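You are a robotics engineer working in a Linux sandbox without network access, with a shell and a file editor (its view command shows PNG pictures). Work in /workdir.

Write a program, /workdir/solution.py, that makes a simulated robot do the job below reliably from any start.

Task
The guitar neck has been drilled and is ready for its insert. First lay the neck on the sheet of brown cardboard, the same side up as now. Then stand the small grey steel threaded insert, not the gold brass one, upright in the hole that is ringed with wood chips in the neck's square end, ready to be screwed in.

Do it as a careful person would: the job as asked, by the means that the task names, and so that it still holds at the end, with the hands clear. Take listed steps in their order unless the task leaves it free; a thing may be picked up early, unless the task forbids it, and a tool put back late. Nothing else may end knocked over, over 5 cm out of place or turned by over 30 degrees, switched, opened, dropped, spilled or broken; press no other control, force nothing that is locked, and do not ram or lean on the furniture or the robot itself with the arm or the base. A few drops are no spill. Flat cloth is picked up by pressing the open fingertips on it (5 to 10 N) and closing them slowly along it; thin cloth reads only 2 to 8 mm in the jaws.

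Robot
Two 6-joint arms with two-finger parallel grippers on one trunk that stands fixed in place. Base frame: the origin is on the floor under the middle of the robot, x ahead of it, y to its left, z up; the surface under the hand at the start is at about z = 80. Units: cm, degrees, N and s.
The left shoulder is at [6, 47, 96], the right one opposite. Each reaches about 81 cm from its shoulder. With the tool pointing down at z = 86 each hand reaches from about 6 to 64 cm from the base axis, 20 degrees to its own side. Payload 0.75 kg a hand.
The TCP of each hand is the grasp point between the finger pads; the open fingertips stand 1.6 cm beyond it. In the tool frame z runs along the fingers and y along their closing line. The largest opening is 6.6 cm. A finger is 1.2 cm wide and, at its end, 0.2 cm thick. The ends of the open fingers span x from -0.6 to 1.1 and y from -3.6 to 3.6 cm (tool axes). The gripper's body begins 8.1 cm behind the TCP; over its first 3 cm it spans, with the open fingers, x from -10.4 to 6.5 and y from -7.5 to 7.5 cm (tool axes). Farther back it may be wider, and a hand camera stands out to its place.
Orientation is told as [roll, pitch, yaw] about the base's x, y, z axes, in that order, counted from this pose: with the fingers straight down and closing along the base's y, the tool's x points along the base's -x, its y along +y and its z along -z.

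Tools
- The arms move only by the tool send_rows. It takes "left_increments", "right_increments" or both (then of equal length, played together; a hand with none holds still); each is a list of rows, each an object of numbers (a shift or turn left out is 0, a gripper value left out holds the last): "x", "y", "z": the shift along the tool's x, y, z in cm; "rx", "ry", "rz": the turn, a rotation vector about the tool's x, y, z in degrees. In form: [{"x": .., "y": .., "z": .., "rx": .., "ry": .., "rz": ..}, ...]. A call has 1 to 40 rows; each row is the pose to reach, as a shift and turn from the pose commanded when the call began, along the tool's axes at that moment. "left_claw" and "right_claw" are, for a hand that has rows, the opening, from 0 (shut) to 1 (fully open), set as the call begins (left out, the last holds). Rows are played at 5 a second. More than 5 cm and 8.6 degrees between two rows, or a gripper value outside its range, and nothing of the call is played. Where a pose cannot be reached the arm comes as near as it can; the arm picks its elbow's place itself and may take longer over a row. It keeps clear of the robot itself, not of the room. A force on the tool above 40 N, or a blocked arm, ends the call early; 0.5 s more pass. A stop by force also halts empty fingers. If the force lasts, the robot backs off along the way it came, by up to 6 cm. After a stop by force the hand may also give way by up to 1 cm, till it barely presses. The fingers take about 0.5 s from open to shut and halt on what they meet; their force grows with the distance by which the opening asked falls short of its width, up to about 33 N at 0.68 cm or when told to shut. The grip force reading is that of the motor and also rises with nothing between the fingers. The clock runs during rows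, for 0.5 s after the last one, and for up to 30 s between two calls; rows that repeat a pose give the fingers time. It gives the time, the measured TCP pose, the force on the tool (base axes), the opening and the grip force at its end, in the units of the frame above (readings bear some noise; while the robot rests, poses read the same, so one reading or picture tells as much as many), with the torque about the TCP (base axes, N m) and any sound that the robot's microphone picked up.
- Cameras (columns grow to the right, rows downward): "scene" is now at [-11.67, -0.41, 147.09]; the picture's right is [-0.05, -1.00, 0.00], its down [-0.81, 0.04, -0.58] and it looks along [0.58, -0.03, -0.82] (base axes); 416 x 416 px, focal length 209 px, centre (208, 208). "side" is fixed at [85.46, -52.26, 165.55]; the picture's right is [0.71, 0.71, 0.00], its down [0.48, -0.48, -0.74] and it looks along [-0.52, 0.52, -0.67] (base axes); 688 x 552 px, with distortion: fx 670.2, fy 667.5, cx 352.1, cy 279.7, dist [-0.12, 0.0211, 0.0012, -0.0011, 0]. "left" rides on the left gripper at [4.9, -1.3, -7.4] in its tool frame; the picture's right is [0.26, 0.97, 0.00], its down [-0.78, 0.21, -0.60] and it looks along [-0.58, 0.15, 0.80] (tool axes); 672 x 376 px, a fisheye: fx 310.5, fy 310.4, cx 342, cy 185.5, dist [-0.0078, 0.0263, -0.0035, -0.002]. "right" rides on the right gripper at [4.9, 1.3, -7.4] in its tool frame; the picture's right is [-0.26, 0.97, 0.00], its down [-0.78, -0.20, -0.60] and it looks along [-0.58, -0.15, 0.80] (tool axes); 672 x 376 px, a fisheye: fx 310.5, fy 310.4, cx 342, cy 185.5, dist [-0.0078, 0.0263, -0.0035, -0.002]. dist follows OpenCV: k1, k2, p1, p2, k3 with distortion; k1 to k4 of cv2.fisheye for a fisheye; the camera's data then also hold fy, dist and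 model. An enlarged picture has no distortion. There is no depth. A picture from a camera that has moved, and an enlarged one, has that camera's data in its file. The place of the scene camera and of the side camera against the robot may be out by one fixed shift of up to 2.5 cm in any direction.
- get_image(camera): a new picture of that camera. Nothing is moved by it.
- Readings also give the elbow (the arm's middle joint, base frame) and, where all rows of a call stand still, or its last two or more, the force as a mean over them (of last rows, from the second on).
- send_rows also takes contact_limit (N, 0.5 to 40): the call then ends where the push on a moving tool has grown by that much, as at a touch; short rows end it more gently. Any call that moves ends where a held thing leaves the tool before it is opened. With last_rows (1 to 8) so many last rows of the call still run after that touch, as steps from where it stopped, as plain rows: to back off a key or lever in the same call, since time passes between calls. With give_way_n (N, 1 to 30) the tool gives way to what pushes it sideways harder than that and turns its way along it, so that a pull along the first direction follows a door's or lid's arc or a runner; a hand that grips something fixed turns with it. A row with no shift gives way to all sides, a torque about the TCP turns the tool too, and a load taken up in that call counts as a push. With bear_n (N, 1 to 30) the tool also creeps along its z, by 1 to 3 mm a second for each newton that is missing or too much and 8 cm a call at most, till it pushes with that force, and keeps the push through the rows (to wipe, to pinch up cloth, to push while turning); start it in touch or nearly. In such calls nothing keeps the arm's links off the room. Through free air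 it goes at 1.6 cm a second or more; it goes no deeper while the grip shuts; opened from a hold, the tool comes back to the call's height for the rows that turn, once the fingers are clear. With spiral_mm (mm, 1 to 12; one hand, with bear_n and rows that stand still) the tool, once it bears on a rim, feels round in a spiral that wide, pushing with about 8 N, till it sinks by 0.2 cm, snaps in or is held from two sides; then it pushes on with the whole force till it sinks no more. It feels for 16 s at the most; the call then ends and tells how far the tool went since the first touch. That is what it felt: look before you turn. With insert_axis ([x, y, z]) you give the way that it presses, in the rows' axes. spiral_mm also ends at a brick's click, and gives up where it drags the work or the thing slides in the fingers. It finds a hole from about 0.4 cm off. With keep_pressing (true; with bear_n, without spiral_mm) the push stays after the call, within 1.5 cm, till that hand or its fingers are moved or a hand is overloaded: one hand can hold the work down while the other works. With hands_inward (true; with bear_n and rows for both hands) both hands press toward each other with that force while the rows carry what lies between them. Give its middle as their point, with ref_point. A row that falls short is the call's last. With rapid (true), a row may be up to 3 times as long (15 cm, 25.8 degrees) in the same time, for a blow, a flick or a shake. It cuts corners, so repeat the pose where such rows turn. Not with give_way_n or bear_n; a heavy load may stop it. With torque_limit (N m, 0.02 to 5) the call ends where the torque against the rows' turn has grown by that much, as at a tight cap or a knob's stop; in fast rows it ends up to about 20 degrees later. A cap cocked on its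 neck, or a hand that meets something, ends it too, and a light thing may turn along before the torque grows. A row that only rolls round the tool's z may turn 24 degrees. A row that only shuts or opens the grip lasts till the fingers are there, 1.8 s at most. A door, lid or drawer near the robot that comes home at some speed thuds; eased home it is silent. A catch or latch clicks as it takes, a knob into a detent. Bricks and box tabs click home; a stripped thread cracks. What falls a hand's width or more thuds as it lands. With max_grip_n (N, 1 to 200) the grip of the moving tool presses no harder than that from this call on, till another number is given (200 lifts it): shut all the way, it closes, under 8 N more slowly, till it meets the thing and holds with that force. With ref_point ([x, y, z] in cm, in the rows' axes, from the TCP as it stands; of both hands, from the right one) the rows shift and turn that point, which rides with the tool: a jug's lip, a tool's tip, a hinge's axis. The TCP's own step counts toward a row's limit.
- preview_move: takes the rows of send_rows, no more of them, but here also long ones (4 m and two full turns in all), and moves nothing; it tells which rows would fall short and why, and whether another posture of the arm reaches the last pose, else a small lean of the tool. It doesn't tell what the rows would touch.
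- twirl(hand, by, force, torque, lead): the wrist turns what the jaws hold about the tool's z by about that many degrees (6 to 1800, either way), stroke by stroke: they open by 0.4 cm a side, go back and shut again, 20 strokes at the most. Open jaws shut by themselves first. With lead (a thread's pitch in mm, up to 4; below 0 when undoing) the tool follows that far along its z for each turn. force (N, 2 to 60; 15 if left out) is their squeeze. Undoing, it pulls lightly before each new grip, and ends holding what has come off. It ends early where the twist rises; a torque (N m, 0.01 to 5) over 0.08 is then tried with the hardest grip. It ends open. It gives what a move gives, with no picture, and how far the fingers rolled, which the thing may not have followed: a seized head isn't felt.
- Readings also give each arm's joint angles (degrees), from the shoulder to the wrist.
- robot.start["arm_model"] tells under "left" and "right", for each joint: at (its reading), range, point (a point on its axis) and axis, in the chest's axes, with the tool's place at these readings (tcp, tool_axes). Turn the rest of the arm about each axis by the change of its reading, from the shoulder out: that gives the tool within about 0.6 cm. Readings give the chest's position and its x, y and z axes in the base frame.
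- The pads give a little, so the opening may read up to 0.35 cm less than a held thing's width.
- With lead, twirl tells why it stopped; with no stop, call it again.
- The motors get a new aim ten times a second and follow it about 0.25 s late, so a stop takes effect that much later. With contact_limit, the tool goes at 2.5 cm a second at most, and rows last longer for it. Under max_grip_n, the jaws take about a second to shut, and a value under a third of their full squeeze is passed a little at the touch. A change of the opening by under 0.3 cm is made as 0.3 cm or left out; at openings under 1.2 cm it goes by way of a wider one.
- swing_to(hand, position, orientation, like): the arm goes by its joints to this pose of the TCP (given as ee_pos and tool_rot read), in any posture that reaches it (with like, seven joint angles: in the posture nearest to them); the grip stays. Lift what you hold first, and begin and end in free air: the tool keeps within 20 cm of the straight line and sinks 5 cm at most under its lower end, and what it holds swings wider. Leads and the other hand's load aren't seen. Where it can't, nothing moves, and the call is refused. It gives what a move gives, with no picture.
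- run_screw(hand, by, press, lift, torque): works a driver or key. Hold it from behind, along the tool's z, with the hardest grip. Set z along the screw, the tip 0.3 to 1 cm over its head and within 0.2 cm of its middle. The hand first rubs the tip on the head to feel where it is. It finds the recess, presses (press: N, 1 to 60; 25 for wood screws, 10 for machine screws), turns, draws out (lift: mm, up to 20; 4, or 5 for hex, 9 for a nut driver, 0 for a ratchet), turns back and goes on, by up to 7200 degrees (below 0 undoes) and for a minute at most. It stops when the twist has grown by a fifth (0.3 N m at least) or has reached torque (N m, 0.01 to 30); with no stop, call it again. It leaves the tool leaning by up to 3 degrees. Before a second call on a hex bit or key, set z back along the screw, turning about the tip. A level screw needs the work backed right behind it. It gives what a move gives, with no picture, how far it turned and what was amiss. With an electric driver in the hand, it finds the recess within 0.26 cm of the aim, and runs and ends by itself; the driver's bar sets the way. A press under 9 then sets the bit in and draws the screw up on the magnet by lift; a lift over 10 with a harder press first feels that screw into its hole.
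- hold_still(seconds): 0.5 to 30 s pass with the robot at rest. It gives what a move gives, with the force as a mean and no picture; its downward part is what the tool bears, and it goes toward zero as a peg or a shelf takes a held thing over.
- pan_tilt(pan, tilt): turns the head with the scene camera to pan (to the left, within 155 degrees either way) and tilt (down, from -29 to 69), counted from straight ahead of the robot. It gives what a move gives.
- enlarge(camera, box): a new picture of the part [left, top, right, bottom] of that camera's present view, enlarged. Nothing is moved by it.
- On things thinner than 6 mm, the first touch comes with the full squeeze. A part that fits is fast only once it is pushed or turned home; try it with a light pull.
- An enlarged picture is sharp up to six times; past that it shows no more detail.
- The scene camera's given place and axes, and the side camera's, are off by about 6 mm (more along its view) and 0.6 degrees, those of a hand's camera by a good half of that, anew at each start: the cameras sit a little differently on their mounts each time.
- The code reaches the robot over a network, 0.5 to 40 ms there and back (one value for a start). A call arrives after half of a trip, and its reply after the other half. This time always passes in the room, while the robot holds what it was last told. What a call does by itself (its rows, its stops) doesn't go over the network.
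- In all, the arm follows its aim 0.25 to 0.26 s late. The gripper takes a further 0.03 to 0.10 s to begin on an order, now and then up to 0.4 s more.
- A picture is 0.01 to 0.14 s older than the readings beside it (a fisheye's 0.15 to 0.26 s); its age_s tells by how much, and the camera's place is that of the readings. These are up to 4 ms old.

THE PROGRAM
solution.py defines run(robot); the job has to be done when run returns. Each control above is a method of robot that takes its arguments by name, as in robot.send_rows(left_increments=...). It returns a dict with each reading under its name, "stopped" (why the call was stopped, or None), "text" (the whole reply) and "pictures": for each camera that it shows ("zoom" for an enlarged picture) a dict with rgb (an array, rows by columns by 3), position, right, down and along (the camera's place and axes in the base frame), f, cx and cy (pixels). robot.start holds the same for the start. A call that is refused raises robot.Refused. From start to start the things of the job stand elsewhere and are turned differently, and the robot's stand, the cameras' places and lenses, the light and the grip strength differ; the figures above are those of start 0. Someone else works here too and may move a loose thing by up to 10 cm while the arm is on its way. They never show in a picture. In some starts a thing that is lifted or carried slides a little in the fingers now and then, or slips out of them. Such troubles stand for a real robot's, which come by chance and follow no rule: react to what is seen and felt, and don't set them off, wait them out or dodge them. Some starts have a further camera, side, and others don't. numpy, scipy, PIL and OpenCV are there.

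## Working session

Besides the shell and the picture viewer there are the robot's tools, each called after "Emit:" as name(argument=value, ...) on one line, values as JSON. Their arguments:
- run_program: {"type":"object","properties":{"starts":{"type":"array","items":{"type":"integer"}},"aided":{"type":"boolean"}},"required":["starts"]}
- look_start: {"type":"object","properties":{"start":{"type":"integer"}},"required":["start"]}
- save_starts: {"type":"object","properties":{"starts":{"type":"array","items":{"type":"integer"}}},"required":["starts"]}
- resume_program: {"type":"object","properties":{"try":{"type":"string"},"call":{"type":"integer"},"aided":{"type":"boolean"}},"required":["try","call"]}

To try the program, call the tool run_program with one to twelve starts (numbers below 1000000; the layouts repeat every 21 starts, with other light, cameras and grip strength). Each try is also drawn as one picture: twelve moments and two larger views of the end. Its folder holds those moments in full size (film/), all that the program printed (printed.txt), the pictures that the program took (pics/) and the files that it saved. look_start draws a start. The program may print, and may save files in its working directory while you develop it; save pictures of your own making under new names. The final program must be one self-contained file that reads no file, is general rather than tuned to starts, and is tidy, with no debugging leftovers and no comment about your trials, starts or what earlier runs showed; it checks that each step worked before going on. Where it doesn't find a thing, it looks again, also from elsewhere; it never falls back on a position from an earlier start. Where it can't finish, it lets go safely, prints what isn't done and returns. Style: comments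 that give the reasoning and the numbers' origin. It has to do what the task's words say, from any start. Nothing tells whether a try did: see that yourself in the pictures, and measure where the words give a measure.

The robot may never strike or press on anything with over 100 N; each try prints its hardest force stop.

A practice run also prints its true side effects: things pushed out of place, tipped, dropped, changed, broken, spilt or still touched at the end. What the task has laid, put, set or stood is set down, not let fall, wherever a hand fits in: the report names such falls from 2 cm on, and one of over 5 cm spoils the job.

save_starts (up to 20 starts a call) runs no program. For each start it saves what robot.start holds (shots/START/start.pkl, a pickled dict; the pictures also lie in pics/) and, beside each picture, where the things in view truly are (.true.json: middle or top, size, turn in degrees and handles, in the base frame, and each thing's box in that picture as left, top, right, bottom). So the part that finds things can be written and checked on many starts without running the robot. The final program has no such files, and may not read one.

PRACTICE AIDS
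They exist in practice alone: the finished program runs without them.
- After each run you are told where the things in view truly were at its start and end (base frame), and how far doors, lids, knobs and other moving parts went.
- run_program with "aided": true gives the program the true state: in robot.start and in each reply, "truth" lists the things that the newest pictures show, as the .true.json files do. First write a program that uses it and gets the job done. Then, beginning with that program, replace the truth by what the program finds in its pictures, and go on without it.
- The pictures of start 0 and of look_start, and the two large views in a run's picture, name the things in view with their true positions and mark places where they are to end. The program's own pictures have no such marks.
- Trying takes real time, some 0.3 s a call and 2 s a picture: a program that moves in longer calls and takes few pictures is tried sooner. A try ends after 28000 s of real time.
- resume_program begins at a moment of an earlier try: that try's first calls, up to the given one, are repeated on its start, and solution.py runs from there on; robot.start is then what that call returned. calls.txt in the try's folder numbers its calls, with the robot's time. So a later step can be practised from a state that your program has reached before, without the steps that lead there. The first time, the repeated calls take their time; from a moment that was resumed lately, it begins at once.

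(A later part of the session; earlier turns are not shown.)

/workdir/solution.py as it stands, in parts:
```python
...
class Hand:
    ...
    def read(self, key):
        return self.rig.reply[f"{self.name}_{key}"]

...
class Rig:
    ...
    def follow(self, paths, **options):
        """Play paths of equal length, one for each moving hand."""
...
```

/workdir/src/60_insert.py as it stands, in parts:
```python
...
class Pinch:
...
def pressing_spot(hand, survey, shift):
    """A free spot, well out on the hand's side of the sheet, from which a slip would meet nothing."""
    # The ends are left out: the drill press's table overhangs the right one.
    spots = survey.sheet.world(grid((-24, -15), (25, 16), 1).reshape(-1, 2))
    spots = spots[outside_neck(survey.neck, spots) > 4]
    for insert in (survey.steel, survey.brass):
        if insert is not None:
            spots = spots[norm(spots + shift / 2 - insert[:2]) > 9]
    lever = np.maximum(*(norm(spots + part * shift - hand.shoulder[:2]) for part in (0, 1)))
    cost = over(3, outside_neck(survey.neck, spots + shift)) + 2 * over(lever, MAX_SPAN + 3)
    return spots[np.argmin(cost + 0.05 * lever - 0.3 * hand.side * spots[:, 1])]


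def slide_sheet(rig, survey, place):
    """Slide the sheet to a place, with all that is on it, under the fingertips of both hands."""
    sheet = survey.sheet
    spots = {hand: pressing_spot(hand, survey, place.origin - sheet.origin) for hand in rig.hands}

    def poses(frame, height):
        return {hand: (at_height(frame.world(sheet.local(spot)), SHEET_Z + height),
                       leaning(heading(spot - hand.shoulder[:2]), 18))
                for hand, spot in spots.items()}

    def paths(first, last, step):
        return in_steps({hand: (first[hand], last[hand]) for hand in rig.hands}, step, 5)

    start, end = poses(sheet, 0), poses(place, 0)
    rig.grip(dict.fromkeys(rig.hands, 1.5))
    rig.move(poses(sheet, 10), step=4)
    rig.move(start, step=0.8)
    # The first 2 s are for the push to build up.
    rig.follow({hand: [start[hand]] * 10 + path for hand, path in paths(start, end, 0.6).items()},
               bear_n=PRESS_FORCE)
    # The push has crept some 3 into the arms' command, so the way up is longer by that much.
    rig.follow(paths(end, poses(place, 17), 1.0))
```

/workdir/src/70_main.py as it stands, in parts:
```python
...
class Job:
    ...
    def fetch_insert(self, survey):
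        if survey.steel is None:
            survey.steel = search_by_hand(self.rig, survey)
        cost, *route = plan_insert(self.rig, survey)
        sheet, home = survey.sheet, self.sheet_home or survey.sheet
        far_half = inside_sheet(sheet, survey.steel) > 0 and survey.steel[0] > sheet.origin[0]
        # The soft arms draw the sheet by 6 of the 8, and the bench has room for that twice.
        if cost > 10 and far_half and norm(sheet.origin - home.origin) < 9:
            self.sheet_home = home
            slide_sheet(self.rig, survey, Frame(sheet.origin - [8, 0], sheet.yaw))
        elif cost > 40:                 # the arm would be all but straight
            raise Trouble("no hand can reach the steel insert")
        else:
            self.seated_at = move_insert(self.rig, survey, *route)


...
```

```bash
cd /workdir; L=runs/056_start270/log.txt; grep -nE "^survey|STOP|TROUBLE|direct|staged|RESULT" $L | cut -c1-200; sed -n 13,24p $L | cut -c1-200; tail -12 $L | cut -c1-200
```

```text
2:survey neck [ 49.61 -12.46] 83.7912024762017 sheet [60.7   8.83] 89.0 steel [75.24 10.05 80.4 ] [70.02  7.46 80.4 ] 1.0186166291977212
11:direct 379.9896544770464 30.000000000000004
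12:staged 77.05138453943985 left 56.0 [40.7  -3.17 80.  ]
23:survey neck [ 44.51 -12.41] 84.95776466607317 sheet [55.35  9.04] 90.5 steel [69.64 10.59 80.4 ] [64.56  7.9  80.4 ] 1.0013362603180826
24:direct 287.9854531961374 30.000000000000004
25:staged 11.530238260605017 left 55.99999999999999 [35.35 -2.96 80.  ]
36:survey neck [ 39.68 -12.59] 86.50052303801974 sheet [49.84  9.17] 91.5 steel [64.18 11.07 80.4 ] [59.15  8.25 80.4 ] 1.001560924460626
37:direct 210.70528976941134 29.999999999999964
38:staged 4.796990370374131 left 43.999999999999986 [49.34 -2.83 80.4 ]
65:survey neck [ 39.65 -12.59] 86.46796046886645 sheet [49.84  9.17] 91.5 steel [49.88 -2.89 80.4 ] [59.13  8.25 80.4 ] 1.0014015053314136
66:direct 0.06201576095643526 17.999999999999986
101:RESULT [ 0.02  0.05 -0.09] 0.4311832905378212
104:survey neck [ 39.66 -12.61] 86.48174702390554 sheet [49.84  9.17] 91.5 steel [ 39.67 -12.45  83.1 ] [59.11  8.25 80.4 ] 1.0041613917928724
114:survey neck [ 49.87 -12.09] 83.92266597238303 sheet [60.91  9.23] 89.0 steel [ 49.85 -11.92  83.1 ] [70.2   7.89 80.4 ] 0.9908705788974692
grip [('left', 1.5, 0.1, array([46.09, 30.8 , 94.3 ])), ('right', 1.51, 0.1, array([44.95, -8.13, 94.49]))]
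   left at [46.2  33.08 90.49] miss [ 0.07 -0.01  0.09] [-0.07 -0.01 -0.09] F [14.3, -5.8, -0.3] 1.5
   right at [ 56.29 -15.13  90.41] miss [ 0.   -0.03  0.01] [-0.22 -0.07  0.08] F [4.0, 4.0, 6.8] 1.51
   left at [46.22 32.94 80.53] miss [ 0.1  -0.15  0.13] [-0.14 -0.2  -0.09] F [3.1, -0.9, 10.4] 1.5
   right at [ 56.33 -15.17  80.46] miss [ 0.04 -0.07  0.06] [-0.22 -0.07  0.08] F [4.6, 3.4, 5.7] 1.51
   left at [41.83 32.35 80.53] miss [ 3.71 -0.74  0.13] [-2.34 -5.79  0.42] F [17.7, 0.1, 18.7] 1.5
   right at [ 52.6  -14.72  80.49] miss [4.32 0.37 0.09] [ 2.76 -5.37 -1.65] F [22.6, 3.7, 19.4] 1.38
   left at [38.84 32.76 94.56] miss [ 0.71 -0.33 -2.84] [ 0.02 -0.04 -0.06] F [-0.4, 0.0, -9.3] 1.5
   right at [ 49.48 -14.65  93.02] miss [ 1.19  0.44 -4.38] [-0.09 -0.1   0.1 ] F [-1.7, -2.5, -11.1] 1.51
   right at [ 50.69 -13.96  91.65] miss [ 1.17  0.65 -2.35] [ 0.98 -1.27 -0.01] F [-15.6, -11.2, -1.1] 1.51
survey neck [ 44.51 -12.41] 84.95776466607317 sheet [55.35  9.04] 90.5 steel [69.64 10.59 80.4 ] [64.56  7.9  80.4 ] 1.0013362603180826
direct 287.9854531961374 30.000000000000004
survey neck [ 39.66 -12.61] 86.48174702390554 sheet [49.84  9.17] 91.5 steel [ 39.67 -12.45  83.1 ] [59.11  8.25 80.4 ] 1.0041613917928724
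grip [('left', 1.51, 0.1, array([ 26.76,  50.07, 108.01])), ('right', 1.51, 0.1, array([ 26.74, -45.26, 108.05]))]
   left at [50.31 33.24 90.34] miss [ 0.1   0.05 -0.06] [ 0.25 -0.01 -0.07] F [-14.1, 6.1, 0.2] 1.51
   right at [ 46.37 -14.96  90.33] miss [-0.1  -0.03 -0.07] [ 0.07 -0.13 -0.03] F [-14.0, -11.0, -0.7] 1.51
   left at [50.23 32.96 80.51] miss [ 0.02 -0.23  0.11] [-0.05 -0.02 -0.06] F [1.7, -1.3, 8.1] 1.51
   right at [ 46.57 -14.87  80.47] miss [0.1  0.05 0.07] [ 0.09 -0.02  0.31] F [3.2, 2.6, 7.4] 1.51
   left at [63.01 32.77 80.5 ] miss [ 0.89 -0.04  0.1 ] [-0.07 -1.06  0.34] F [-23.8, 6.9, 11.1] 1.5
   right at [ 57.07 -14.51  80.36] miss [ 0.79  0.59 -0.04] [ 0.7  -0.89 -0.22] F [-22.8, -12.6, 11.6] 1.53
   left at [62.4  32.46 96.47] miss [ 0.28 -0.35 -0.93] [-0.18 -0.08 -0.39] F [-2.8, 0.1, -8.2] 1.51
   right at [ 56.68 -14.94  95.9 ] miss [ 0.4   0.15 -1.5 ] [-0.13  0.1  -0.1 ] F [-3.2, -1.2, -8.5] 1.51
survey neck [ 49.87 -12.09] 83.92266597238303 sheet [60.91  9.23] 89.0 steel [ 49.85 -11.92  83.1 ] [70.2   7.89 80.4 ] 0.9908705788974692
DONE
```

View /workdir/runs/056_start270/film.png

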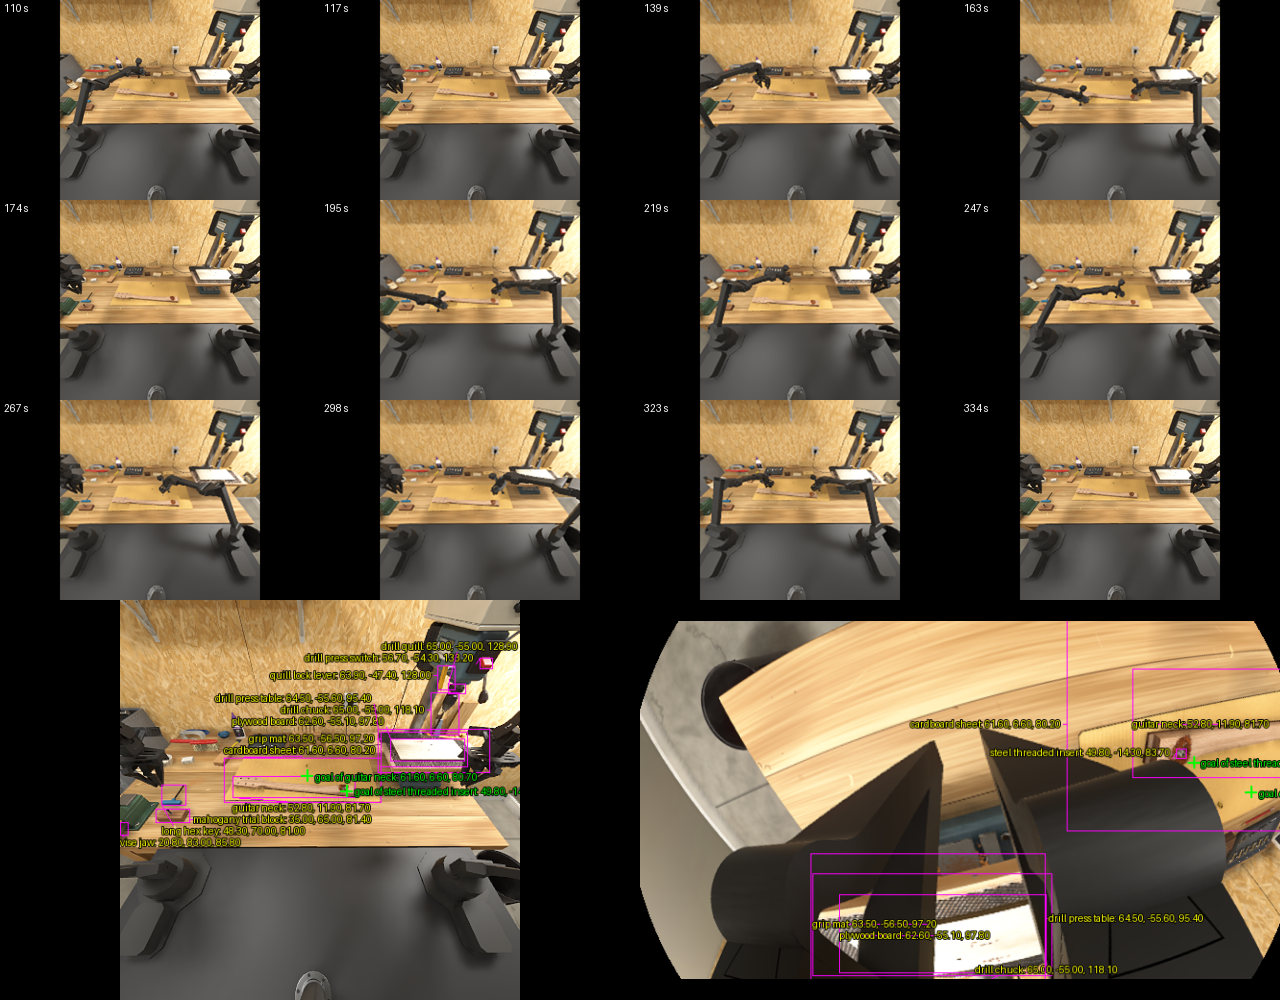

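```bash
cd /workdir; python3 - <<'E'
p='src/60_insert.py'
s=open(p).read()
s=s.replace('''    # The push has crept some 3 into the arms' command, so the way up is longer by that much.
    rig.follow(paths(end, poses(place, 17), 1.0))''','''    # The push has crept up to 5 into the arms' command; the rest of 19 is where a swing may begin.
    rig.follow(paths(end, poses(place, 19), 1.0))''')
s=s.replace('''    """A free spot, well out on the hand's side of the sheet, from which a slip would meet nothing."""''','''    """A free spot far out on the hand's side of the sheet, with room for the fingers to slip."""''')
open(p,'w').write(s)
p='src/70_main.py'
s=open(p).read()
s=s.replace("# The soft arms draw the sheet by 6 of the 8, and the bench has room for that twice.","# The soft arms draw the sheet by about 5.5 of the 8; the bench has room for that twice.")
open(p,'w').write(s)
E
python3 dev/final.py; python3 dev/lint.py solution.py; cp -r src dev/src_056; ./mk.sh
```

```text
1728 lines; 0 over 100
unused ['_', 'run'] attrs set()
undefined set()
foreign attrs ['BORDER_CONSTANT', 'BORDER_REPLICATE', 'GaussianBlur', 'INTER_LINEAR', 'MORPH_ELLIPSE', 'MORPH_OPEN', 'Refused', 'T', 'TM_CCORR', 'abs', 'angle', 'any', 'append', 'arange', 'arccos', 'arcsin', 'arctan', 'arctan2', 'argmax', 'argmin', 'argsort', 'argwhere', 'array', 'as_matrix', 'as_rotvec', 'asarray', 'astype', 'bincount', 'broadcast_to', 'c_', 'clip', 'concatenate', 'connectedComponentsWithStats', 'copy', 'cos', 'degrees', 'diag', 'diff', 'dilate', 'dstack', 'erode', 'float32', 'from_euler', 'from_matrix', 'from_rotvec', 'fromkeys', 'fun', 'get', 'getRotationMatrix2D', 'getStructuringElement', 'gradient', 'hstack', 'imag', 'inf', 'interp', 'invertAffineTransform', 'items', 'linalg', 'linspace', 'log', 'matchTemplate',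 'max', 'maximum', 'mean', 'median', 'meshgrid', 'min', 'minimum', 'morphologyEx', 'moveaxis', 'nonzero', 'ones', 'pairwise', 'percentile', 'pi', 'polyfit', 'pop', 'product', 'r_', 'radians', 'ravel', 'real', 'remap', 'reshape', 'roll', 'round', 'shape', 'sign', 'sin', 'solve', 'sort', 'split', 'sqrt', 'stack', 'start', 'sum', 'suppress', 'svd', 'tanh', 'tolist', 'transpose', 'uint8', 'unravel_index', 'values', 'vstack', 'warpAffine', 'where', 'x', 'zeros', 'zeros_like']
shadow lambda x
shadow find_socket x
shadow axes x
shadow outlines x
shadow lambda x
shadow lambda x
shadow lambda x
shadow misses x
shadow residuals x
shadow __init__ side
shadow map_bench y
shadow staged_routes side
```

Emit:
run_program(starts=[271])

```text
start 271: the program ran to its end; ended at 146 s after 97 calls; force stops 0; side effects: none; picture: runs/057_start271/film.png
truly, at the start (base frame, cm): guitar neck middle [28.0, -18.7, 81.3], turned -82.0 degrees; cardboard sheet middle [58.7, 6.8, 80.2], turned 88.0 degrees; steel threaded insert middle [49.4, -1.9, 81.0], turned 88.0 degrees; neck heel hole top [24.2, 7.4, 80.9], turned -82.0 degrees; brass threaded insert middle [49.7, 8.1, 81.0], turned 88.0 degrees; plywood board middle [62.6, -55.1, 97.8], turned -90.0 degrees; grip mat middle [63.5, -56.5, 97.2], its own corners [[50.2, -36.0, 97.2], [50.2, -76.1, 97.2], [71.0, -77.4, 97.2], [80.0, -36.0, 97.2]], 100% lying open
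truly, at the end (base frame, cm): guitar neck middle [55.6, 5.1, 81.7], turned -96.0 degrees; cardboard sheet middle [58.7, 6.8, 80.2], turned 88.0 degrees; steel threaded insert middle [58.5, 31.3, 83.7], turned 120.0 degrees; neck heel hole top [58.5, 31.3, 81.3], turned -96.0 degrees; mahogany trial block middle [35.0, 65.0, 81.4], turned -90.0 degrees; drill press switch middle [56.6, -54.3, 133.2], turned to -25.0 degrees (shut -25.0, open 25.0); plywood board middle [62.6, -55.1, 97.8], turned -90.0 degrees; drill chuck middle [65.0, -55.0, 118.1], turned to 0.0 degrees (shut 0.0, open 360.0); grip mat middle [63.5, -56.5, 97.2], its own corners [[50.2, -36.0, 97.2], [50.2, -76.1, 97.2], [71.0, -77.4, 97.2], [80.0, -36.0, 97.2]], 100% lying open; long hex key middle [48.3, 70.0, 81.0], turned -90.0 degrees; drill press table middle [64.5, -55.6, 95.4], slid to 0.0 (shut 0.0, open 4.0); quill lock lever middle [63.9, -47.5, 128.0], turned to 70.0 degrees (shut 0.0, open 70.0); drill quill middle [65.0, -55.0, 128.9], slid to 0.0 (shut 0.0, open 6.0); vise jaw middle [20.8, 83.0, 85.8], slid to 8.0 (shut 0.0, open 9.0)
truly, parts that move: vise jaw slides from 0 (shut) to 90 (open) mm: 80 at the start, 80 to 80 on the way, 80 at the end; drill press switch turns from -25 (shut) to 25 (open) degrees: -25 at the start, -25 to -25 on the way, -25 at the end; drill chuck turns from 0 (shut) to 360 (open) degrees: 0 at the start, 0 to 0 on the way, 0 at the end; drill press table slides from 0 (shut) to 40 (open) mm: 0 at the start, 0 to 0 on the way, 0 at the end; quill lock lever turns from 0 (shut) to 70 (open) degrees: 70 at the start, 70 to 70 on the way, 70 at the end; drill quill slides from 0 (shut) to 60 (open) mm: 0 at the start, 0 to 0 on the way, 0 at the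 end; right bench drawer slides from 0 (shut) to 340 (open) mm: 0 at the start, 0 to 0 on the way, 0 at the end
```

Emit:
run_program(starts=[272,273,274,275,276,277,278,279,280,281,282,283])

```text
start 272: the program ran to its end; ended at 265 s after 190 calls; force stops 0; side effects: none; picture: runs/058_start272/film.png
truly, at the start (base frame, cm): guitar neck middle [31.5, -18.4, 81.3], turned -90.0 degrees; cardboard sheet middle [59.0, 3.5, 80.2], turned 91.0 degrees; steel threaded insert middle [50.2, -5.7, 81.0], turned 91.0 degrees; neck heel hole top [31.5, 8.0, 80.9], turned -90.0 degrees; brass threaded insert middle [50.0, 4.3, 81.0], turned 91.0 degrees; plywood board middle [62.6, -55.1, 97.8], turned -90.0 degrees; quill lock lever middle [63.9, -47.5, 128.0], turned to 70.0 degrees (shut 0.0, open 70.0)
truly, at the end (base frame, cm): guitar neck middle [55.9, 2.4, 81.7], turned -93.0 degrees; cardboard sheet middle [59.0, 3.5, 80.2], turned 91.0 degrees; steel threaded insert middle [57.3, 28.7, 83.7], turned 117.0 degrees; neck heel hole top [57.3, 28.7, 81.3], turned -93.0 degrees; black neck bolt middle [35.0, 65.0, 83.6], turned -90.0 degrees; mahogany trial block middle [35.0, 65.0, 81.4], turned -90.0 degrees; plywood board middle [62.6, -55.1, 97.8], turned -90.0 degrees; drill press switch middle [56.6, -54.3, 133.2], turned to -25.0 degrees (shut -25.0, open 25.0); grip mat middle [63.5, -56.5, 97.2], its own corners [[50.2, -36.0, 97.2], [50.2, -76.1, 97.2], [71.0, -77.4, 97.2], [80.0, -36.0, 97.2]], 100% lying open; drill chuck middle [65.0, -55.0, 118.1], turned to 0.0 degrees (shut 0.0, open 360.0); long hex key middle [48.3, 70.0, 81.0], turned -90.0 degrees; drill press table middle [64.5, -55.6, 95.4], slid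 to 0.0 (shut 0.0, open 4.0); quill lock lever middle [63.9, -47.5, 128.0], turned to 70.0 degrees (shut 0.0, open 70.0); drill quill middle [65.0, -55.0, 128.9], slid to 0.0 (shut 0.0, open 6.0)
truly, parts that move: quill lock lever turns from 0 (shut) to 70 (open) degrees: 70 at the start, 70 to 70 on the way, 70 at the end; vise jaw slides from 0 (shut) to 90 (open) mm: 80 at the start, 80 to 80 on the way, 80 at the end; drill chuck turns from 0 (shut) to 360 (open) degrees: 0 at the start, 0 to 0 on the way, 0 at the end; drill press table slides from 0 (shut) to 40 (open) mm: 0 at the start, 0 to 0 on the way, 0 at the end; drill quill slides from 0 (shut) to 60 (open) mm: 0 at the start, 0 to 0 on the way, 0 at the end; drill press switch turns from -25 (shut) to 25 (open) degrees: -25 at the start, -25 to -25 on the way, -25 at the end
Looking again: a move was cut short: stopped in row 6 (right hand): the held thing left the tool; the commanded pose is now the measured one.
Looking again: the steel insert is not where it was expected.

start 273: the program ran to its end; ended at 210 s after 154 calls; force stops 0; side effects: none; picture: runs/058_start273/film.png
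truly, at the start (base frame, cm): guitar neck middle [26.2, -9.5, 81.3], turned -92.0 degrees; cardboard sheet middle [58.2, 0.2, 80.2], turned 88.0 degrees; steel threaded insert middle [49.0, -8.6, 81.0], turned 88.0 degrees; neck heel hole top [27.3, 16.8, 80.9], turned -92.0 degrees; brass threaded insert middle [49.2, 1.4, 81.0], turned 88.0 degrees; right bench drawer middle [42.2, -13.0, 67.8], slid to 0.0 (shut 0.0, open 34.0)
truly, at the end (base frame, cm): guitar neck middle [54.6, -3.8, 81.7], turned -91.0 degrees; cardboard sheet middle [58.2, 0.2, 80.2], turned 88.0 degrees; steel threaded insert middle [55.2, 22.5, 83.7], turned 120.0 degrees; neck heel hole top [55.3, 22.6, 81.3], turned -91.0 degrees; black neck bolt middle [35.0, 65.0, 83.6], turned -90.0 degrees; mahogany trial block middle [35.0, 65.0, 81.4], turned -90.0 degrees; plywood board middle [62.6, -55.1, 97.8], turned -90.0 degrees; grip mat middle [63.5, -56.5, 97.2], its own corners [[50.2, -36.0, 97.2], [50.2, -76.1, 97.2], [71.0, -77.4, 97.2], [80.0, -36.0, 97.2]], 100% lying open; long hex key middle [48.3, 70.0, 81.0], turned -90.0 degrees; drill chuck middle [65.0, -55.0, 118.1], turned to 0.0 degrees (shut 0.0, open 360.0); drill press table middle [64.5, -55.6, 95.4], slid to 0.0 (shut 0.0, open 4.0); quill lock lever middle [63.9, -47.5, 128.0], turned to 70.0 degrees (shut 0.0, open 70.0); vise jaw middle [20.8, 83.0, 85.8], slid to 8.0 (shut 0.0, open 9.0); drill quill middle [65.0, -55.0, 128.9], slid to 0.0 (shut 0.0, open 6.0)
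truly, parts that move: right bench drawer slides from 0 (shut) to 340 (open) mm: 0 at the start, 0 to 0 on the way, 0 at the end; vise jaw slides from 0 (shut) to 90 (open) mm: 80 at the start, 80 to 80 on the way, 80 at the end; left bench drawer slides from 0 (shut) to 340 (open) mm: 0 at the start, 0 to 0 on the way, 0 at the end; drill press switch turns from -25 (shut) to 25 (open) degrees: -25 at the start, -25 to -25 on the way, -25 at the end; drill chuck turns from 0 (shut) to 360 (open) degrees: 0 at the start, 0 to 0 on the way, 0 at the end; drill press table slides from 0 (shut) to 40 (open) mm: 0 at the start, 0 to 0 on the way, 0 at the end; quill lock lever turns from 0 (shut) to 70 (open) degrees: 70 at the start, 70 to 70 on the way, 70 at the end; drill quill slides from 0 (shut) to 60 (open) mm: 0 at the start, 0 to 0 on the way, 0 at the end
Looking again: the steel insert is not where it was expected.

start 274: the program ran to its end; ended at 526 s after 376 calls; force stops 0; side effects: none; picture: runs/058_start274/film.png
truly, at the start (base frame, cm): guitar neck middle [36.5, -13.4, 81.3], turned -90.0 degrees; cardboard sheet middle [62.2, 8.5, 80.2], turned 91.0 degrees; steel threaded insert middle [53.4, -0.7, 81.0], turned 91.0 degrees; neck heel hole top [36.5, 13.0, 80.9], turned -90.0 degrees; brass threaded insert middle [53.2, 9.3, 81.0], turned 91.0 degrees; right bench drawer middle [47.2, -8.0, 67.8], slid to 0.0 (shut 0.0, open 34.0)
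truly, at the end (base frame, cm): guitar neck middle [49.0, 7.5, 81.7], turned -89.0 degrees; cardboard sheet middle [62.3, 8.5, 80.2], turned 91.0 degrees; steel threaded insert middle [53.4, -0.6, 81.0], turned 91.0 degrees; neck heel hole top [48.7, 33.8, 81.3], turned -89.0 degrees; black neck bolt middle [40.0, 70.0, 83.6], turned -90.0 degrees; mahogany trial block middle [40.0, 70.0, 81.4], turned -90.0 degrees; drill press switch middle [61.7, -49.3, 133.2], turned to -25.0 degrees (shut -25.0, open 25.0); plywood board middle [67.6, -50.1, 97.8], turned -90.0 degrees; grip mat middle [68.5, -51.5, 97.2], its own corners [[55.2, -31.0, 97.2], [55.2, -71.1, 97.2], [76.0, -72.3, 97.2], [85.0, -31.0, 97.2]], 100% lying open; drill chuck middle [70.0, -50.0, 118.1], turned to 0.0 degrees (shut 0.0, open 360.0); long hex key middle [53.3, 75.0, 81.0], turned -90.0 degrees; drill press table middle [69.5, -50.6, 95.4], slid to 0.0 (shut 0.0, open 4.0)
truly, parts that move: right bench drawer slides from 0 (shut) to 340 (open) mm: 0 at the start, 0 to 0 on the way, 0 at the end; drill press switch turns from -25 (shut) to 25 (open) degrees: -25 at the start, -25 to -25 on the way, -25 at the end; drill chuck turns from 0 (shut) to 360 (open) degrees: 0 at the start, 0 to 0 on the way, 0 at the end; drill press table slides from 0 (shut) to 40 (open) mm: 0 at the start, 0 to 0 on the way, 0 at the end; left bench drawer slides from 0 (shut) to 340 (open) mm: 0 at the start, 0 to 0 on the way, 0 at the end
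Looking again: the steel insert is not where it was expected.
Looking again: the steel insert is not where it was expected.
Looking again: the steel insert is not where it was expected.
Looking again: the steel insert is not where it was expected.
Looking again: the steel insert is not where it was expected.
Looking again: the steel insert is not where it was expected.
Looking again: the steel insert is not where it was expected.
Looking again: the steel insert is not where it was expected.
Looking again: the steel insert is not where it was expected.
Looking again: the steel insert is not where it was expected.
Looking again: the steel insert is not where it was expected.
Looking again: the steel insert is not where it was expected.
Looking again: the steel insert is not where it was expected.
Looking again: the steel insert is not where it was expected.
Looking again: the steel insert is not where it was expected.
Looking again: the steel insert is not where it was expected.
Looking again: the steel insert is not where it was expected.
Not done: the steel insert does not stand in the hole.

start 275: the program ran to its end; ended at 140 s after 97 calls; force stops 0; side effects: none; picture: runs/058_start275/film.png
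truly, at the start (base frame, cm): guitar neck middle [23.9, 39.6, 81.3], turned 89.0 degrees; cardboard sheet middle [55.6, 5.2, 80.2], turned 92.0 degrees; steel threaded insert middle [46.9, -4.1, 81.0], turned 92.0 degrees; neck heel hole top [23.7, 13.3, 80.9], turned 89.0 degrees; brass threaded insert middle [46.6, 5.9, 81.0], turned 92.0 degrees; right bench drawer middle [42.2, -13.0, 67.8], slid to 0.0 (shut 0.0, open 34.0); black neck bolt middle [35.0, 65.0, 83.6], turned -90.0 degrees
truly, at the end (base frame, cm): guitar neck middle [53.6, 10.5, 81.7], turned 87.0 degrees; cardboard sheet middle [55.6, 5.2, 80.2], turned 92.0 degrees; steel threaded insert middle [52.1, -15.8, 83.7], turned 80.0 degrees; neck heel hole top [52.0, -15.8, 81.3], turned 87.0 degrees; black neck bolt middle [35.0, 65.0, 83.6], turned -90.0 degrees; mahogany trial block middle [35.0, 65.0, 81.4], turned -90.0 degrees; plywood board middle [62.6, -55.1, 97.8], turned -90.0 degrees; drill press switch middle [56.7, -54.3, 133.2], turned to -25.0 degrees (shut -25.0, open 25.0); grip mat middle [63.5, -56.5, 97.2], its own corners [[50.2, -36.0, 97.2], [50.2, -76.1, 97.2], [71.0, -77.3, 97.2], [80.0, -36.0, 97.2]], 100% lying open; drill chuck middle [65.0, -55.0, 118.1], turned to 0.0 degrees (shut 0.0, open 360.0); long hex key middle [48.3, 70.0, 81.0], turned -90.0 degrees; drill press table middle [64.5, -55.6, 95.4], slid to 0.0 (shut 0.0, open 4.0); quill lock lever middle [63.9, -47.4, 128.0], turned to 70.0 degrees (shut 0.0, open 70.0); drill quill middle [65.0, -55.0, 128.9], slid to 0.0 (shut 0.0, open 6.0); vise jaw middle [20.8, 83.0, 85.8], slid to 8.0 (shut 0.0, open 9.0); left bench drawer middle [42.2, 45.0, 67.8], slid to 0.0 (shut 0.0, open 34.0)
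truly, parts that move: right bench drawer slides from 0 (shut) to 340 (open) mm: 0 at the start, 0 to 0 on the way, 0 at the end; vise jaw slides from 0 (shut) to 90 (open) mm: 80 at the start, 80 to 80 on the way, 80 at the end; left bench drawer slides from 0 (shut) to 340 (open) mm: 0 at the start, 0 to 0 on the way, 0 at the end; drill press switch turns from -25 (shut) to 25 (open) degrees: -25 at the start, -25 to -25 on the way, -25 at the end; drill chuck turns from 0 (shut) to 360 (open) degrees: 0 at the start, 0 to 0 on the way, 0 at the end; drill press table slides from 0 (shut) to 40 (open) mm: 0 at the start, 0 to 0 on the way, 0 at the end; quill lock lever turns from 0 (shut) to 70 (open) degrees: 70 at the start, 70 to 70 on the way, 70 at the end; drill quill slides from 0 (shut) to 60 (open) mm: 0 at the start, 0 to 0 on the way, 0 at the end

start 276: the program ran to its end; ended at 142 s after 97 calls; force stops 0; side effects: none; picture: runs/058_start276/film.png
truly, at the start (base frame, cm): guitar neck middle [31.5, -18.4, 81.3], turned -90.0 degrees; cardboard sheet middle [55.5, 5.5, 80.2], turned 90.0 degrees; steel threaded insert middle [46.5, -3.5, 81.0], turned 90.0 degrees; neck heel hole top [31.5, 8.0, 80.9], turned -90.0 degrees; brass threaded insert middle [46.5, 6.5, 81.0], turned 90.0 degrees
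truly, at the end (base frame, cm): guitar neck middle [51.9, 1.2, 81.7], turned -92.0 degrees; cardboard sheet middle [55.5, 5.5, 80.2], turned 90.0 degrees; steel threaded insert middle [53.0, 27.5, 83.7], turned 59.0 degrees; neck heel hole top [52.9, 27.6, 81.3], turned -92.0 degrees; mahogany trial block middle [35.0, 65.0, 81.4], turned -90.0 degrees; plywood board middle [62.6, -55.1, 97.8], turned -90.0 degrees; drill press switch middle [56.6, -54.3, 133.2], turned to -25.0 degrees (shut -25.0, open 25.0); grip mat middle [63.5, -56.5, 97.2], its own corners [[50.2, -36.0, 97.2], [50.2, -76.1, 97.2], [71.0, -77.4, 97.2], [80.0, -36.0, 97.2]], 100% lying open; drill chuck middle [65.0, -55.0, 118.1], turned to 0.0 degrees (shut 0.0, open 360.0); long hex key middle [48.3, 70.0, 81.0], turned -90.0 degrees; drill press table middle [64.5, -55.6, 95.4], slid to 0.0 (shut 0.0, open 4.0); quill lock lever middle [63.9, -47.5, 128.0], turned to 70.0 degrees (shut 0.0, open 70.0); drill quill middle [65.0, -55.0, 128.9], slid to 0.0 (shut 0.0, open 6.0)
truly, parts that move: vise jaw slides from 0 (shut) to 90 (open) mm: 80 at the start, 80 to 80 on the way, 80 at the end; drill press switch turns from -25 (shut) to 25 (open) degrees: -25 at the start, -25 to -25 on the way, -25 at the end; drill chuck turns from 0 (shut) to 360 (open) degrees: 0 at the start, 0 to 0 on the way, 0 at the end; drill press table slides from 0 (shut) to 40 (open) mm: 0 at the start, 0 to 0 on the way, 0 at the end; quill lock lever turns from 0 (shut) to 70 (open) degrees: 70 at the start, 70 to 70 on the way, 70 at the end; drill quill slides from 0 (shut) to 60 (open) mm: 0 at the start, 0 to 0 on the way, 0 at the end

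start 277: the program ran to its end; ended at 180 s after 132 calls; force stops 0; side effects: none; picture: runs/058_start277/film.png
truly, at the start (base frame, cm): guitar neck middle [31.5, -8.4, 81.3], turned -90.0 degrees; cardboard sheet middle [56.1, 4.9, 80.2], turned -89.0 degrees; steel threaded insert middle [64.9, 14.1, 81.0], turned -89.0 degrees; neck heel hole top [31.5, 18.0, 80.9], turned -90.0 degrees; right bench drawer middle [42.2, -3.0, 67.8], slid to 0.0 (shut 0.0, open 34.0); brass threaded insert middle [65.1, 4.1, 81.0], turned -89.0 degrees
truly, at the end (base frame, cm): guitar neck middle [47.6, 2.2, 81.7], turned -89.0 degrees; cardboard sheet middle [56.1, 4.9, 80.2], turned -89.0 degrees; steel threaded insert middle [47.0, 28.6, 83.7], turned -84.0 degrees; neck heel hole top [47.0, 28.6, 81.3], turned -89.0 degrees; plywood board middle [62.6, -45.1, 97.8], turned -90.0 degrees; black neck bolt middle [35.0, 75.0, 83.6], turned -90.0 degrees; drill press switch middle [56.7, -44.3, 133.2], turned to -25.0 degrees (shut -25.0, open 25.0); grip mat middle [63.5, -46.5, 97.2], its own corners [[50.2, -26.0, 97.2], [50.2, -66.1, 97.2], [71.0, -67.3, 97.2], [80.0, -26.0, 97.2]], 100% lying open; drill chuck middle [65.0, -45.0, 118.1], turned to 0.0 degrees (shut 0.0, open 360.0); mahogany trial block middle [35.0, 75.0, 81.4], turned -90.0 degrees; drill press table middle [64.5, -45.6, 95.4], slid to 0.0 (shut 0.0, open 4.0); quill lock lever middle [63.9, -37.4, 128.0], turned to 70.0 degrees (shut 0.0, open 70.0); drill quill middle [65.0, -45.0, 128.9], slid to 0.0 (shut 0.0, open 6.0); left bench drawer middle [42.2, 55.0, 67.8], slid to 0.0 (shut 0.0, open 34.0)
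truly, parts that move: right bench drawer slides from 0 (shut) to 340 (open) mm: 0 at the start, 0 to 0 on the way, 0 at the end; left bench drawer slides from 0 (shut) to 340 (open) mm: 0 at the start, 0 to 0 on the way, 0 at the end; drill press switch turns from -25 (shut) to 25 (open) degrees: -25 at the start, -25 to -25 on the way, -25 at the end; drill chuck turns from 0 (shut) to 360 (open) degrees: 0 at the start, 0 to 0 on the way, 0 at the end; drill press table slides from 0 (shut) to 40 (open) mm: 0 at the start, 0 to 0 on the way, 0 at the end; quill lock lever turns from 0 (shut) to 70 (open) degrees: 70 at the start, 70 to 70 on the way, 70 at the end; drill quill slides from 0 (shut) to 60 (open) mm: 0 at the start, 0 to 0 on the way, 0 at the end

start 278: the program ran to its end; ended at 166 s after 119 calls; force stops 0; side effects: none; picture: runs/058_start278/film.png
truly, at the start (base frame, cm): guitar neck middle [31.5, 32.0, 81.3], turned 89.0 degrees; cardboard sheet middle [62.3, 5.9, 80.2], turned 96.0 degrees; steel threaded insert middle [54.3, -4.0, 81.0], turned 96.0 degrees; neck heel hole top [31.0, 5.7, 80.9], turned 89.0 degrees; brass threaded insert middle [53.2, 6.0, 81.0], turned 96.0 degrees; right bench drawer middle [47.2, -13.0, 67.8], slid to 0.0 (shut 0.0, open 34.0)
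truly, at the end (base frame, cm): guitar neck middle [60.1, 10.9, 81.7], turned 88.0 degrees; cardboard sheet middle [62.3, 5.9, 80.2], turned 96.0 degrees; steel threaded insert middle [58.9, -15.4, 83.7], turned 76.0 degrees; neck heel hole top [59.0, -15.4, 81.3], turned 88.0 degrees; black neck bolt middle [40.0, 65.0, 83.6], turned -90.0 degrees; mahogany trial block middle [40.0, 65.0, 81.4], turned -90.0 degrees; long hex key middle [53.3, 70.0, 81.0], turned -90.0 degrees; drill press switch middle [61.7, -54.3, 133.2], turned to -25.0 degrees (shut -25.0, open 25.0); vise jaw middle [25.8, 83.0, 85.8], slid to 8.0 (shut 0.0, open 9.0); plywood board middle [67.6, -55.1, 97.8], turned -90.0 degrees; grip mat middle [68.5, -56.5, 97.2], its own corners [[55.2, -36.0, 97.2], [55.2, -76.1, 97.2], [76.0, -77.3, 97.2], [85.0, -36.0, 97.2]], 100% lying open; drill chuck middle [70.0, -55.0, 118.1], turned to 0.0 degrees (shut 0.0, open 360.0); vise handle middle [17.1, 83.0, 84.0], turned to 7200.0 degrees (shut 0.0, open 8100.0)
truly, parts that move: right bench drawer slides from 0 (shut) to 340 (open) mm: 0 at the start, 0 to 0 on the way, 0 at the end; vise jaw slides from 0 (shut) to 90 (open) mm: 80 at the start, 80 to 80 on the way, 80 at the end; vise handle turns from 0 (shut) to 8100 (open) degrees: 7200 at the start, 7200 to 7200 on the way, 7200 at the end; drill press switch turns from -25 (shut) to 25 (open) degrees: -25 at the start, -25 to -25 on the way, -25 at the end; drill chuck turns from 0 (shut) to 360 (open) degrees: 0 at the start, 0 to 0 on the way, 0 at the end; left bench drawer slides from 0 (shut) to 340 (open) mm: 0 at the start, 0 to 0 on the way, 0 at the end; drill press table slides from 0 (shut) to 40 (open) mm: 0 at the start, 0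 to 0 on the way, 0 at the end; quill lock lever turns from 0 (shut) to 70 (open) degrees: 70 at the start, 70 to 70 on the way, 70 at the end
Looking again: the steel insert is not where it was expected.

start 279: the program ran to its end; ended at 198 s after 140 calls; force stops 0; side effects: none; picture: runs/058_start279/film.png
truly, at the start (base frame, cm): guitar neck middle [31.3, -27.1, 81.3], turned -84.0 degrees; cardboard sheet middle [59.8, 6.2, 80.2], turned 94.0 degrees; steel threaded insert middle [51.5, -3.5, 81.0], turned 94.0 degrees; neck heel hole top [28.7, -0.9, 80.9], turned -84.0 degrees; brass threaded insert middle [50.8, 6.5, 81.0], turned 94.0 degrees; right bench drawer middle [42.2, -13.0, 67.8], slid to 0.0 (shut 0.0, open 34.0)
truly, at the end (base frame, cm): guitar neck middle [57.0, 3.1, 81.7], turned -93.0 degrees; cardboard sheet middle [59.8, 6.2, 80.2], turned 94.0 degrees; steel threaded insert middle [58.4, 29.4, 83.7], turned 129.0 degrees; neck heel hole top [58.4, 29.4, 81.3], turned -93.0 degrees; black neck bolt middle [35.0, 65.0, 83.6], turned -90.0 degrees; mahogany trial block middle [35.0, 65.0, 81.4], turned -90.0 degrees; plywood board middle [62.6, -55.1, 97.8], turned -90.0 degrees; drill press switch middle [56.6, -54.3, 133.2], turned to -25.0 degrees (shut -25.0, open 25.0); long hex key middle [48.3, 70.0, 81.0], turned -90.0 degrees; grip mat middle [63.5, -56.5, 97.2], its own corners [[50.2, -36.0, 97.2], [50.2, -76.1, 97.2], [71.0, -77.4, 97.2], [80.0, -36.0, 97.2]], 100% lying open; drill chuck middle [65.0, -55.0, 118.1], turned to 0.0 degrees (shut 0.0, open 360.0); drill press table middle [64.5, -55.6, 95.4], slid to 0.0 (shut 0.0, open 4.0); quill lock lever middle [63.9, -47.5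, 128.0], turned to 70.0 degrees (shut 0.0, open 70.0); vise jaw middle [20.8, 83.0, 85.8], slid to 8.0 (shut 0.0, open 9.0); drill quill middle [65.0, -55.0, 128.9], slid to 0.0 (shut 0.0, open 6.0)
truly, parts that move: right bench drawer slides from 0 (shut) to 340 (open) mm: 0 at the start, 0 to 0 on the way, 0 at the end; vise jaw slides from 0 (shut) to 90 (open) mm: 80 at the start, 80 to 80 on the way, 80 at the end; left bench drawer slides from 0 (shut) to 340 (open) mm: 0 at the start, 0 to 0 on the way, 0 at the end; drill press switch turns from -25 (shut) to 25 (open) degrees: -25 at the start, -25 to -25 on the way, -25 at the end; drill chuck turns from 0 (shut) to 360 (open) degrees: 0 at the start, 0 to 0 on the way, 0 at the end; drill press table slides from 0 (shut) to 40 (open) mm: 0 at the start, 0 to 0 on the way, 0 at the end; quill lock lever turns from 0 (shut) to 70 (open) degrees: 70 at the start, 70 to 70 on the way, 70 at the end; drill quill slides from 0 (shut) to 60 (open) mm: 0 at the start, 0 to 0 on the way, 0 at the end

start 280: the program ran to its end; ended at 137 s after 97 calls; force stops 0; side effects: none; picture: runs/058_start280/film.png
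truly, at the start (base frame, cm): guitar neck middle [28.5, -12.4, 81.3], turned -91.0 degrees; cardboard sheet middle [55.9, 11.5, 80.2], turned -86.0 degrees; steel threaded insert middle [64.3, 21.1, 81.0], turned -86.0 degrees; neck heel hole top [28.8, 13.9, 80.9], turned -91.0 degrees; brass threaded insert middle [64.9, 11.1, 81.0], turned -86.0 degrees
truly, at the end (base frame, cm): guitar neck middle [44.5, 6.2, 81.7], turned -86.0 degrees; cardboard sheet middle [55.9, 11.5, 80.2], turned -86.0 degrees; steel threaded insert middle [42.7, 32.5, 83.7], turned -83.0 degrees; neck heel hole top [42.6, 32.5, 81.3], turned -86.0 degrees; black neck bolt middle [35.0, 70.0, 83.6], turned -90.0 degrees; mahogany trial block middle [35.0, 70.0, 81.4], turned -90.0 degrees; plywood board middle [62.6, -50.1, 97.8], turned -90.0 degrees; drill press switch middle [56.7, -49.3, 133.2], turned to -25.0 degrees (shut -25.0, open 25.0); grip mat middle [63.5, -51.5, 97.2], its own corners [[50.2, -31.0, 97.2], [50.2, -71.1, 97.2], [71.0, -72.3, 97.2], [80.0, -31.0, 97.2]], 100% lying open; drill chuck middle [65.0, -50.0, 118.1], turned to 0.0 degrees (shut 0.0, open 360.0); drill press table middle [64.5, -50.6, 95.4], slid to 0.0 (shut 0.0, open 4.0); quill lock lever middle [63.9, -42.4, 128.0], turned to 70.0 degrees (shut 0.0, open 70.0); long hex key middle [48.3, 75.0, 81.0], turned -90.0 degrees; drill quill middle [65.0, -50.0, 128.9], slid to 0.0 (shut 0.0, open 6.0)
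truly, parts that move: drill press switch turns from -25 (shut) to 25 (open) degrees: -25 at the start, -25 to -25 on the way, -25 at the end; drill chuck turns from 0 (shut) to 360 (open) degrees: 0 at the start, 0 to 0 on the way, 0 at the end; drill press table slides from 0 (shut) to 40 (open) mm: 0 at the start, 0 to 0 on the way, 0 at the end; quill lock lever turns from 0 (shut) to 70 (open) degrees: 70 at the start, 70 to 70 on the way, 70 at the end; drill quill slides from 0 (shut) to 60 (open) mm: 0 at the start, 0 to 0 on the way, 0 at the end; left bench drawer slides from 0 (shut) to 340 (open) mm: 0 at the start, 0 to 0 on the way, 0 at the end

start 281: the program ran to its end; ended at 150 s after 106 calls; force stops 0; side effects: none; picture: runs/058_start281/film.png
truly, at the start (base frame, cm): guitar neck middle [30.6, -7.5, 81.3], turned -91.0 degrees; cardboard sheet middle [54.0, 8.0, 80.2], turned -90.0 degrees; steel threaded insert middle [63.0, 17.0, 81.0], turned -90.0 degrees; neck heel hole top [31.2, 18.8, 80.9], turned -91.0 degrees; black neck bolt middle [35.0, 65.0, 83.6], turned -90.0 degrees; brass threaded insert middle [63.0, 7.0, 81.0], turned -90.0 degrees; mahogany trial block middle [35.0, 65.0, 81.4], turned -90.0 degrees; long hex key middle [48.3, 70.0, 81.0], turned -90.0 degrees
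truly, at the end (base frame, cm): guitar neck middle [45.9, 4.1, 81.7], turned -90.0 degrees; cardboard sheet middle [54.0, 8.0, 80.2], turned -90.0 degrees; steel threaded insert middle [45.7, 30.4, 83.7], turned -86.0 degrees; neck heel hole top [45.8, 30.4, 81.3], turned -90.0 degrees; mahogany trial block middle [35.0, 65.0, 81.4], turned -90.0 degrees; plywood board middle [62.6, -55.1, 97.8], turned -90.0 degrees; long hex key middle [48.3, 70.0, 81.0], turned -90.0 degrees; grip mat middle [63.5, -56.5, 97.2], its own corners [[50.2, -36.0, 97.2], [50.2, -76.1, 97.2], [71.0, -77.3, 97.2], [80.0, -36.0, 97.2]], 100% lying open; drill chuck middle [65.0, -55.0, 118.1], turned to 0.0 degrees (shut 0.0, open 360.0); drill press table middle [64.5, -55.6, 95.4], slid to 0.0 (shut 0.0, open 4.0); quill lock lever middle [63.9, -47.4, 128.0], turned to 70.0 degrees (shut 0.0, open 70.0); drill quill middle [65.0, -55.0, 128.9], slid to 0.0 (shut 0.0, open 6.0)
truly, parts that move: vise jaw slides from 0 (shut) to 90 (open) mm: 80 at the start, 80 to 80 on the way, 80 at the end; drill chuck turns from 0 (shut) to 360 (open) degrees: 0 at the start, 0 to 0 on the way, 0 at the end; drill press table slides from 0 (shut) to 40 (open) mm: 0 at the start, 0 to 0 on the way, 0 at the end; quill lock lever turns from 0 (shut) to 70 (open) degrees: 70 at the start, 70 to 70 on the way, 70 at the end; drill quill slides from 0 (shut) to 60 (open) mm: 0 at the start, 0 to 0 on the way, 0 at the end

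start 282: the program ran to its end; ended at 164 s after 119 calls; force stops 0; side effects: none; picture: runs/058_start282/film.png
truly, at the start (base frame, cm): guitar neck middle [26.6, -19.5, 81.3], turned -97.0 degrees; cardboard sheet middle [54.0, 8.0, 80.2], turned -90.0 degrees; steel threaded insert middle [63.0, 17.0, 81.0], turned -90.0 degrees; neck heel hole top [29.9, 6.6, 80.9], turned -97.0 degrees; brass threaded insert middle [63.0, 7.0, 81.0], turned -90.0 degrees
truly, at the end (base frame, cm): guitar neck middle [44.9, 4.9, 81.7], turned -90.0 degrees; cardboard sheet middle [54.0, 8.0, 80.2], turned -90.0 degrees; steel threaded insert middle [45.1, 31.3, 83.7], turned -100.0 degrees; neck heel hole top [45.1, 31.3, 81.3], turned -90.0 degrees; black neck bolt middle [35.0, 65.0, 83.6], turned -90.0 degrees; mahogany trial block middle [35.0, 65.0, 81.4], turned -90.0 degrees; plywood board middle [62.6, -55.1, 97.8], turned -90.0 degrees; long hex key middle [48.3, 70.0, 81.0], turned -90.0 degrees; grip mat middle [63.5, -56.5, 97.2], its own corners [[50.2, -36.0, 97.2], [50.2, -76.1, 97.2], [71.0, -77.4, 97.2], [80.0, -36.0, 97.2]], 100% lying open; drill chuck middle [65.0, -55.0, 118.1], turned to 0.0 degrees (shut 0.0, open 360.0); drill press table middle [64.5, -55.6, 95.4], slid to 0.0 (shut 0.0, open 4.0); quill lock lever middle [63.9, -47.5, 128.0], turned to 70.0 degrees (shut 0.0, open 70.0); vise jaw middle [20.8, 83.0, 85.8], slid to 8.0 (shut 0.0, open 9.0); drill quill middle [65.0, -55.0, 128.9], slid to 0.0 (shut 0.0, open 6.0)
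truly, parts that move: vise jaw slides from 0 (shut) to 90 (open) mm: 80 at the start, 80 to 80 on the way, 80 at the end; drill chuck turns from 0 (shut) to 360 (open) degrees: 0 at the start, 0 to 0 on the way, 0 at the end; drill press table slides from 0 (shut) to 40 (open) mm: 0 at the start, 0 to 0 on the way, 0 at the end; quill lock lever turns from 0 (shut) to 70 (open) degrees: 70 at the start, 70 to 70 on the way, 70 at the end; drill quill slides from 0 (shut) to 60 (open) mm: 0 at the start, 0 to 0 on the way, 0 at the end; drill press switch turns from -25 (shut) to 25 (open) degrees: -25 at the start, -25 to -25 on the way, -25 at the end
Looking again: the steel insert is not where it was expected.

start 283: the program ran to its end; ended at 182 s after 132 calls; force stops 0; side effects: none; picture: runs/058_start283/film.png
truly, at the start (base frame, cm): guitar neck middle [31.5, -23.4, 81.3], turned -90.0 degrees; cardboard sheet middle [58.3, 0.8, 80.2], turned -96.0 degrees; steel threaded insert middle [68.2, 8.8, 81.0], turned -96.0 degrees; neck heel hole top [31.5, 3.0, 80.9], turned -90.0 degrees; right bench drawer middle [42.2, -18.0, 67.8], slid to 0.0 (shut 0.0, open 34.0); brass threaded insert middle [67.2, -1.1, 81.0], turned -96.0 degrees; left bench drawer middle [42.2, 40.0, 67.8], slid to 0.0 (shut 0.0, open 34.0)
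truly, at the end (base frame, cm): guitar neck middle [48.9, 1.0, 81.7], turned -95.0 degrees; cardboard sheet middle [58.3, 0.8, 80.2], turned -96.0 degrees; steel threaded insert middle [51.3, 27.3, 83.7], turned -130.0 degrees; neck heel hole top [51.3, 27.3, 81.3], turned -95.0 degrees; black neck bolt middle [35.0, 60.0, 83.6], turned -90.0 degrees; mahogany trial block middle [35.0, 60.0, 81.4], turned -90.0 degrees; long hex key middle [48.3, 65.0, 81.0], turned -90.0 degrees; plywood board middle [62.6, -60.1, 97.8], turned -90.0 degrees; grip mat middle [63.5, -61.5, 97.2], its own corners [[50.2, -41.0, 97.2], [50.2, -81.1, 97.2], [71.0, -82.4, 97.2], [80.0, -41.0, 97.2]], 100% lying open; drill chuck middle [65.0, -60.0, 118.1], turned to 0.0 degrees (shut 0.0, open 360.0); quill lock lever middle [63.9, -52.5, 128.0], turned to 70.0 degrees (shut 0.0, open 70.0); drill press table middle [64.5, -60.6, 95.4], slid to 0.0 (shut 0.0, open 4.0); drill quill middle [65.0, -60.0, 128.9], slid to 0.0 (shut 0.0, open 6.0)
truly, parts that move: right bench drawer slides from 0 (shut) to 340 (open) mm: 0 at the start, 0 to 0 on the way, 0 at the end; left bench drawer slides from 0 (shut) to 340 (open) mm: 0 at the start, 0 to 0 on the way, 0 at the end; vise jaw slides from 0 (shut) to 90 (open) mm: 80 at the start, 80 to 80 on the way, 80 at the end; drill press switch turns from -25 (shut) to 25 (open) degrees: -25 at the start, -25 to -25 on the way, -25 at the end; drill chuck turns from 0 (shut) to 360 (open) degrees: 0 at the start, 0 to 0 on the way, 0 at the end; quill lock lever turns from 0 (shut) to 70 (open) degrees: 70 at the start, 70 to 70 on the way, 70 at the end; drill press table slides from 0 (shut) to 40 (open) mm: 0 at the start, 0 to 0 on the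 way, 0 at the end; drill quill slides from 0 (shut) to 60 (open) mm: 0 at the start, 0 to 0 on the way, 0 at the end
```

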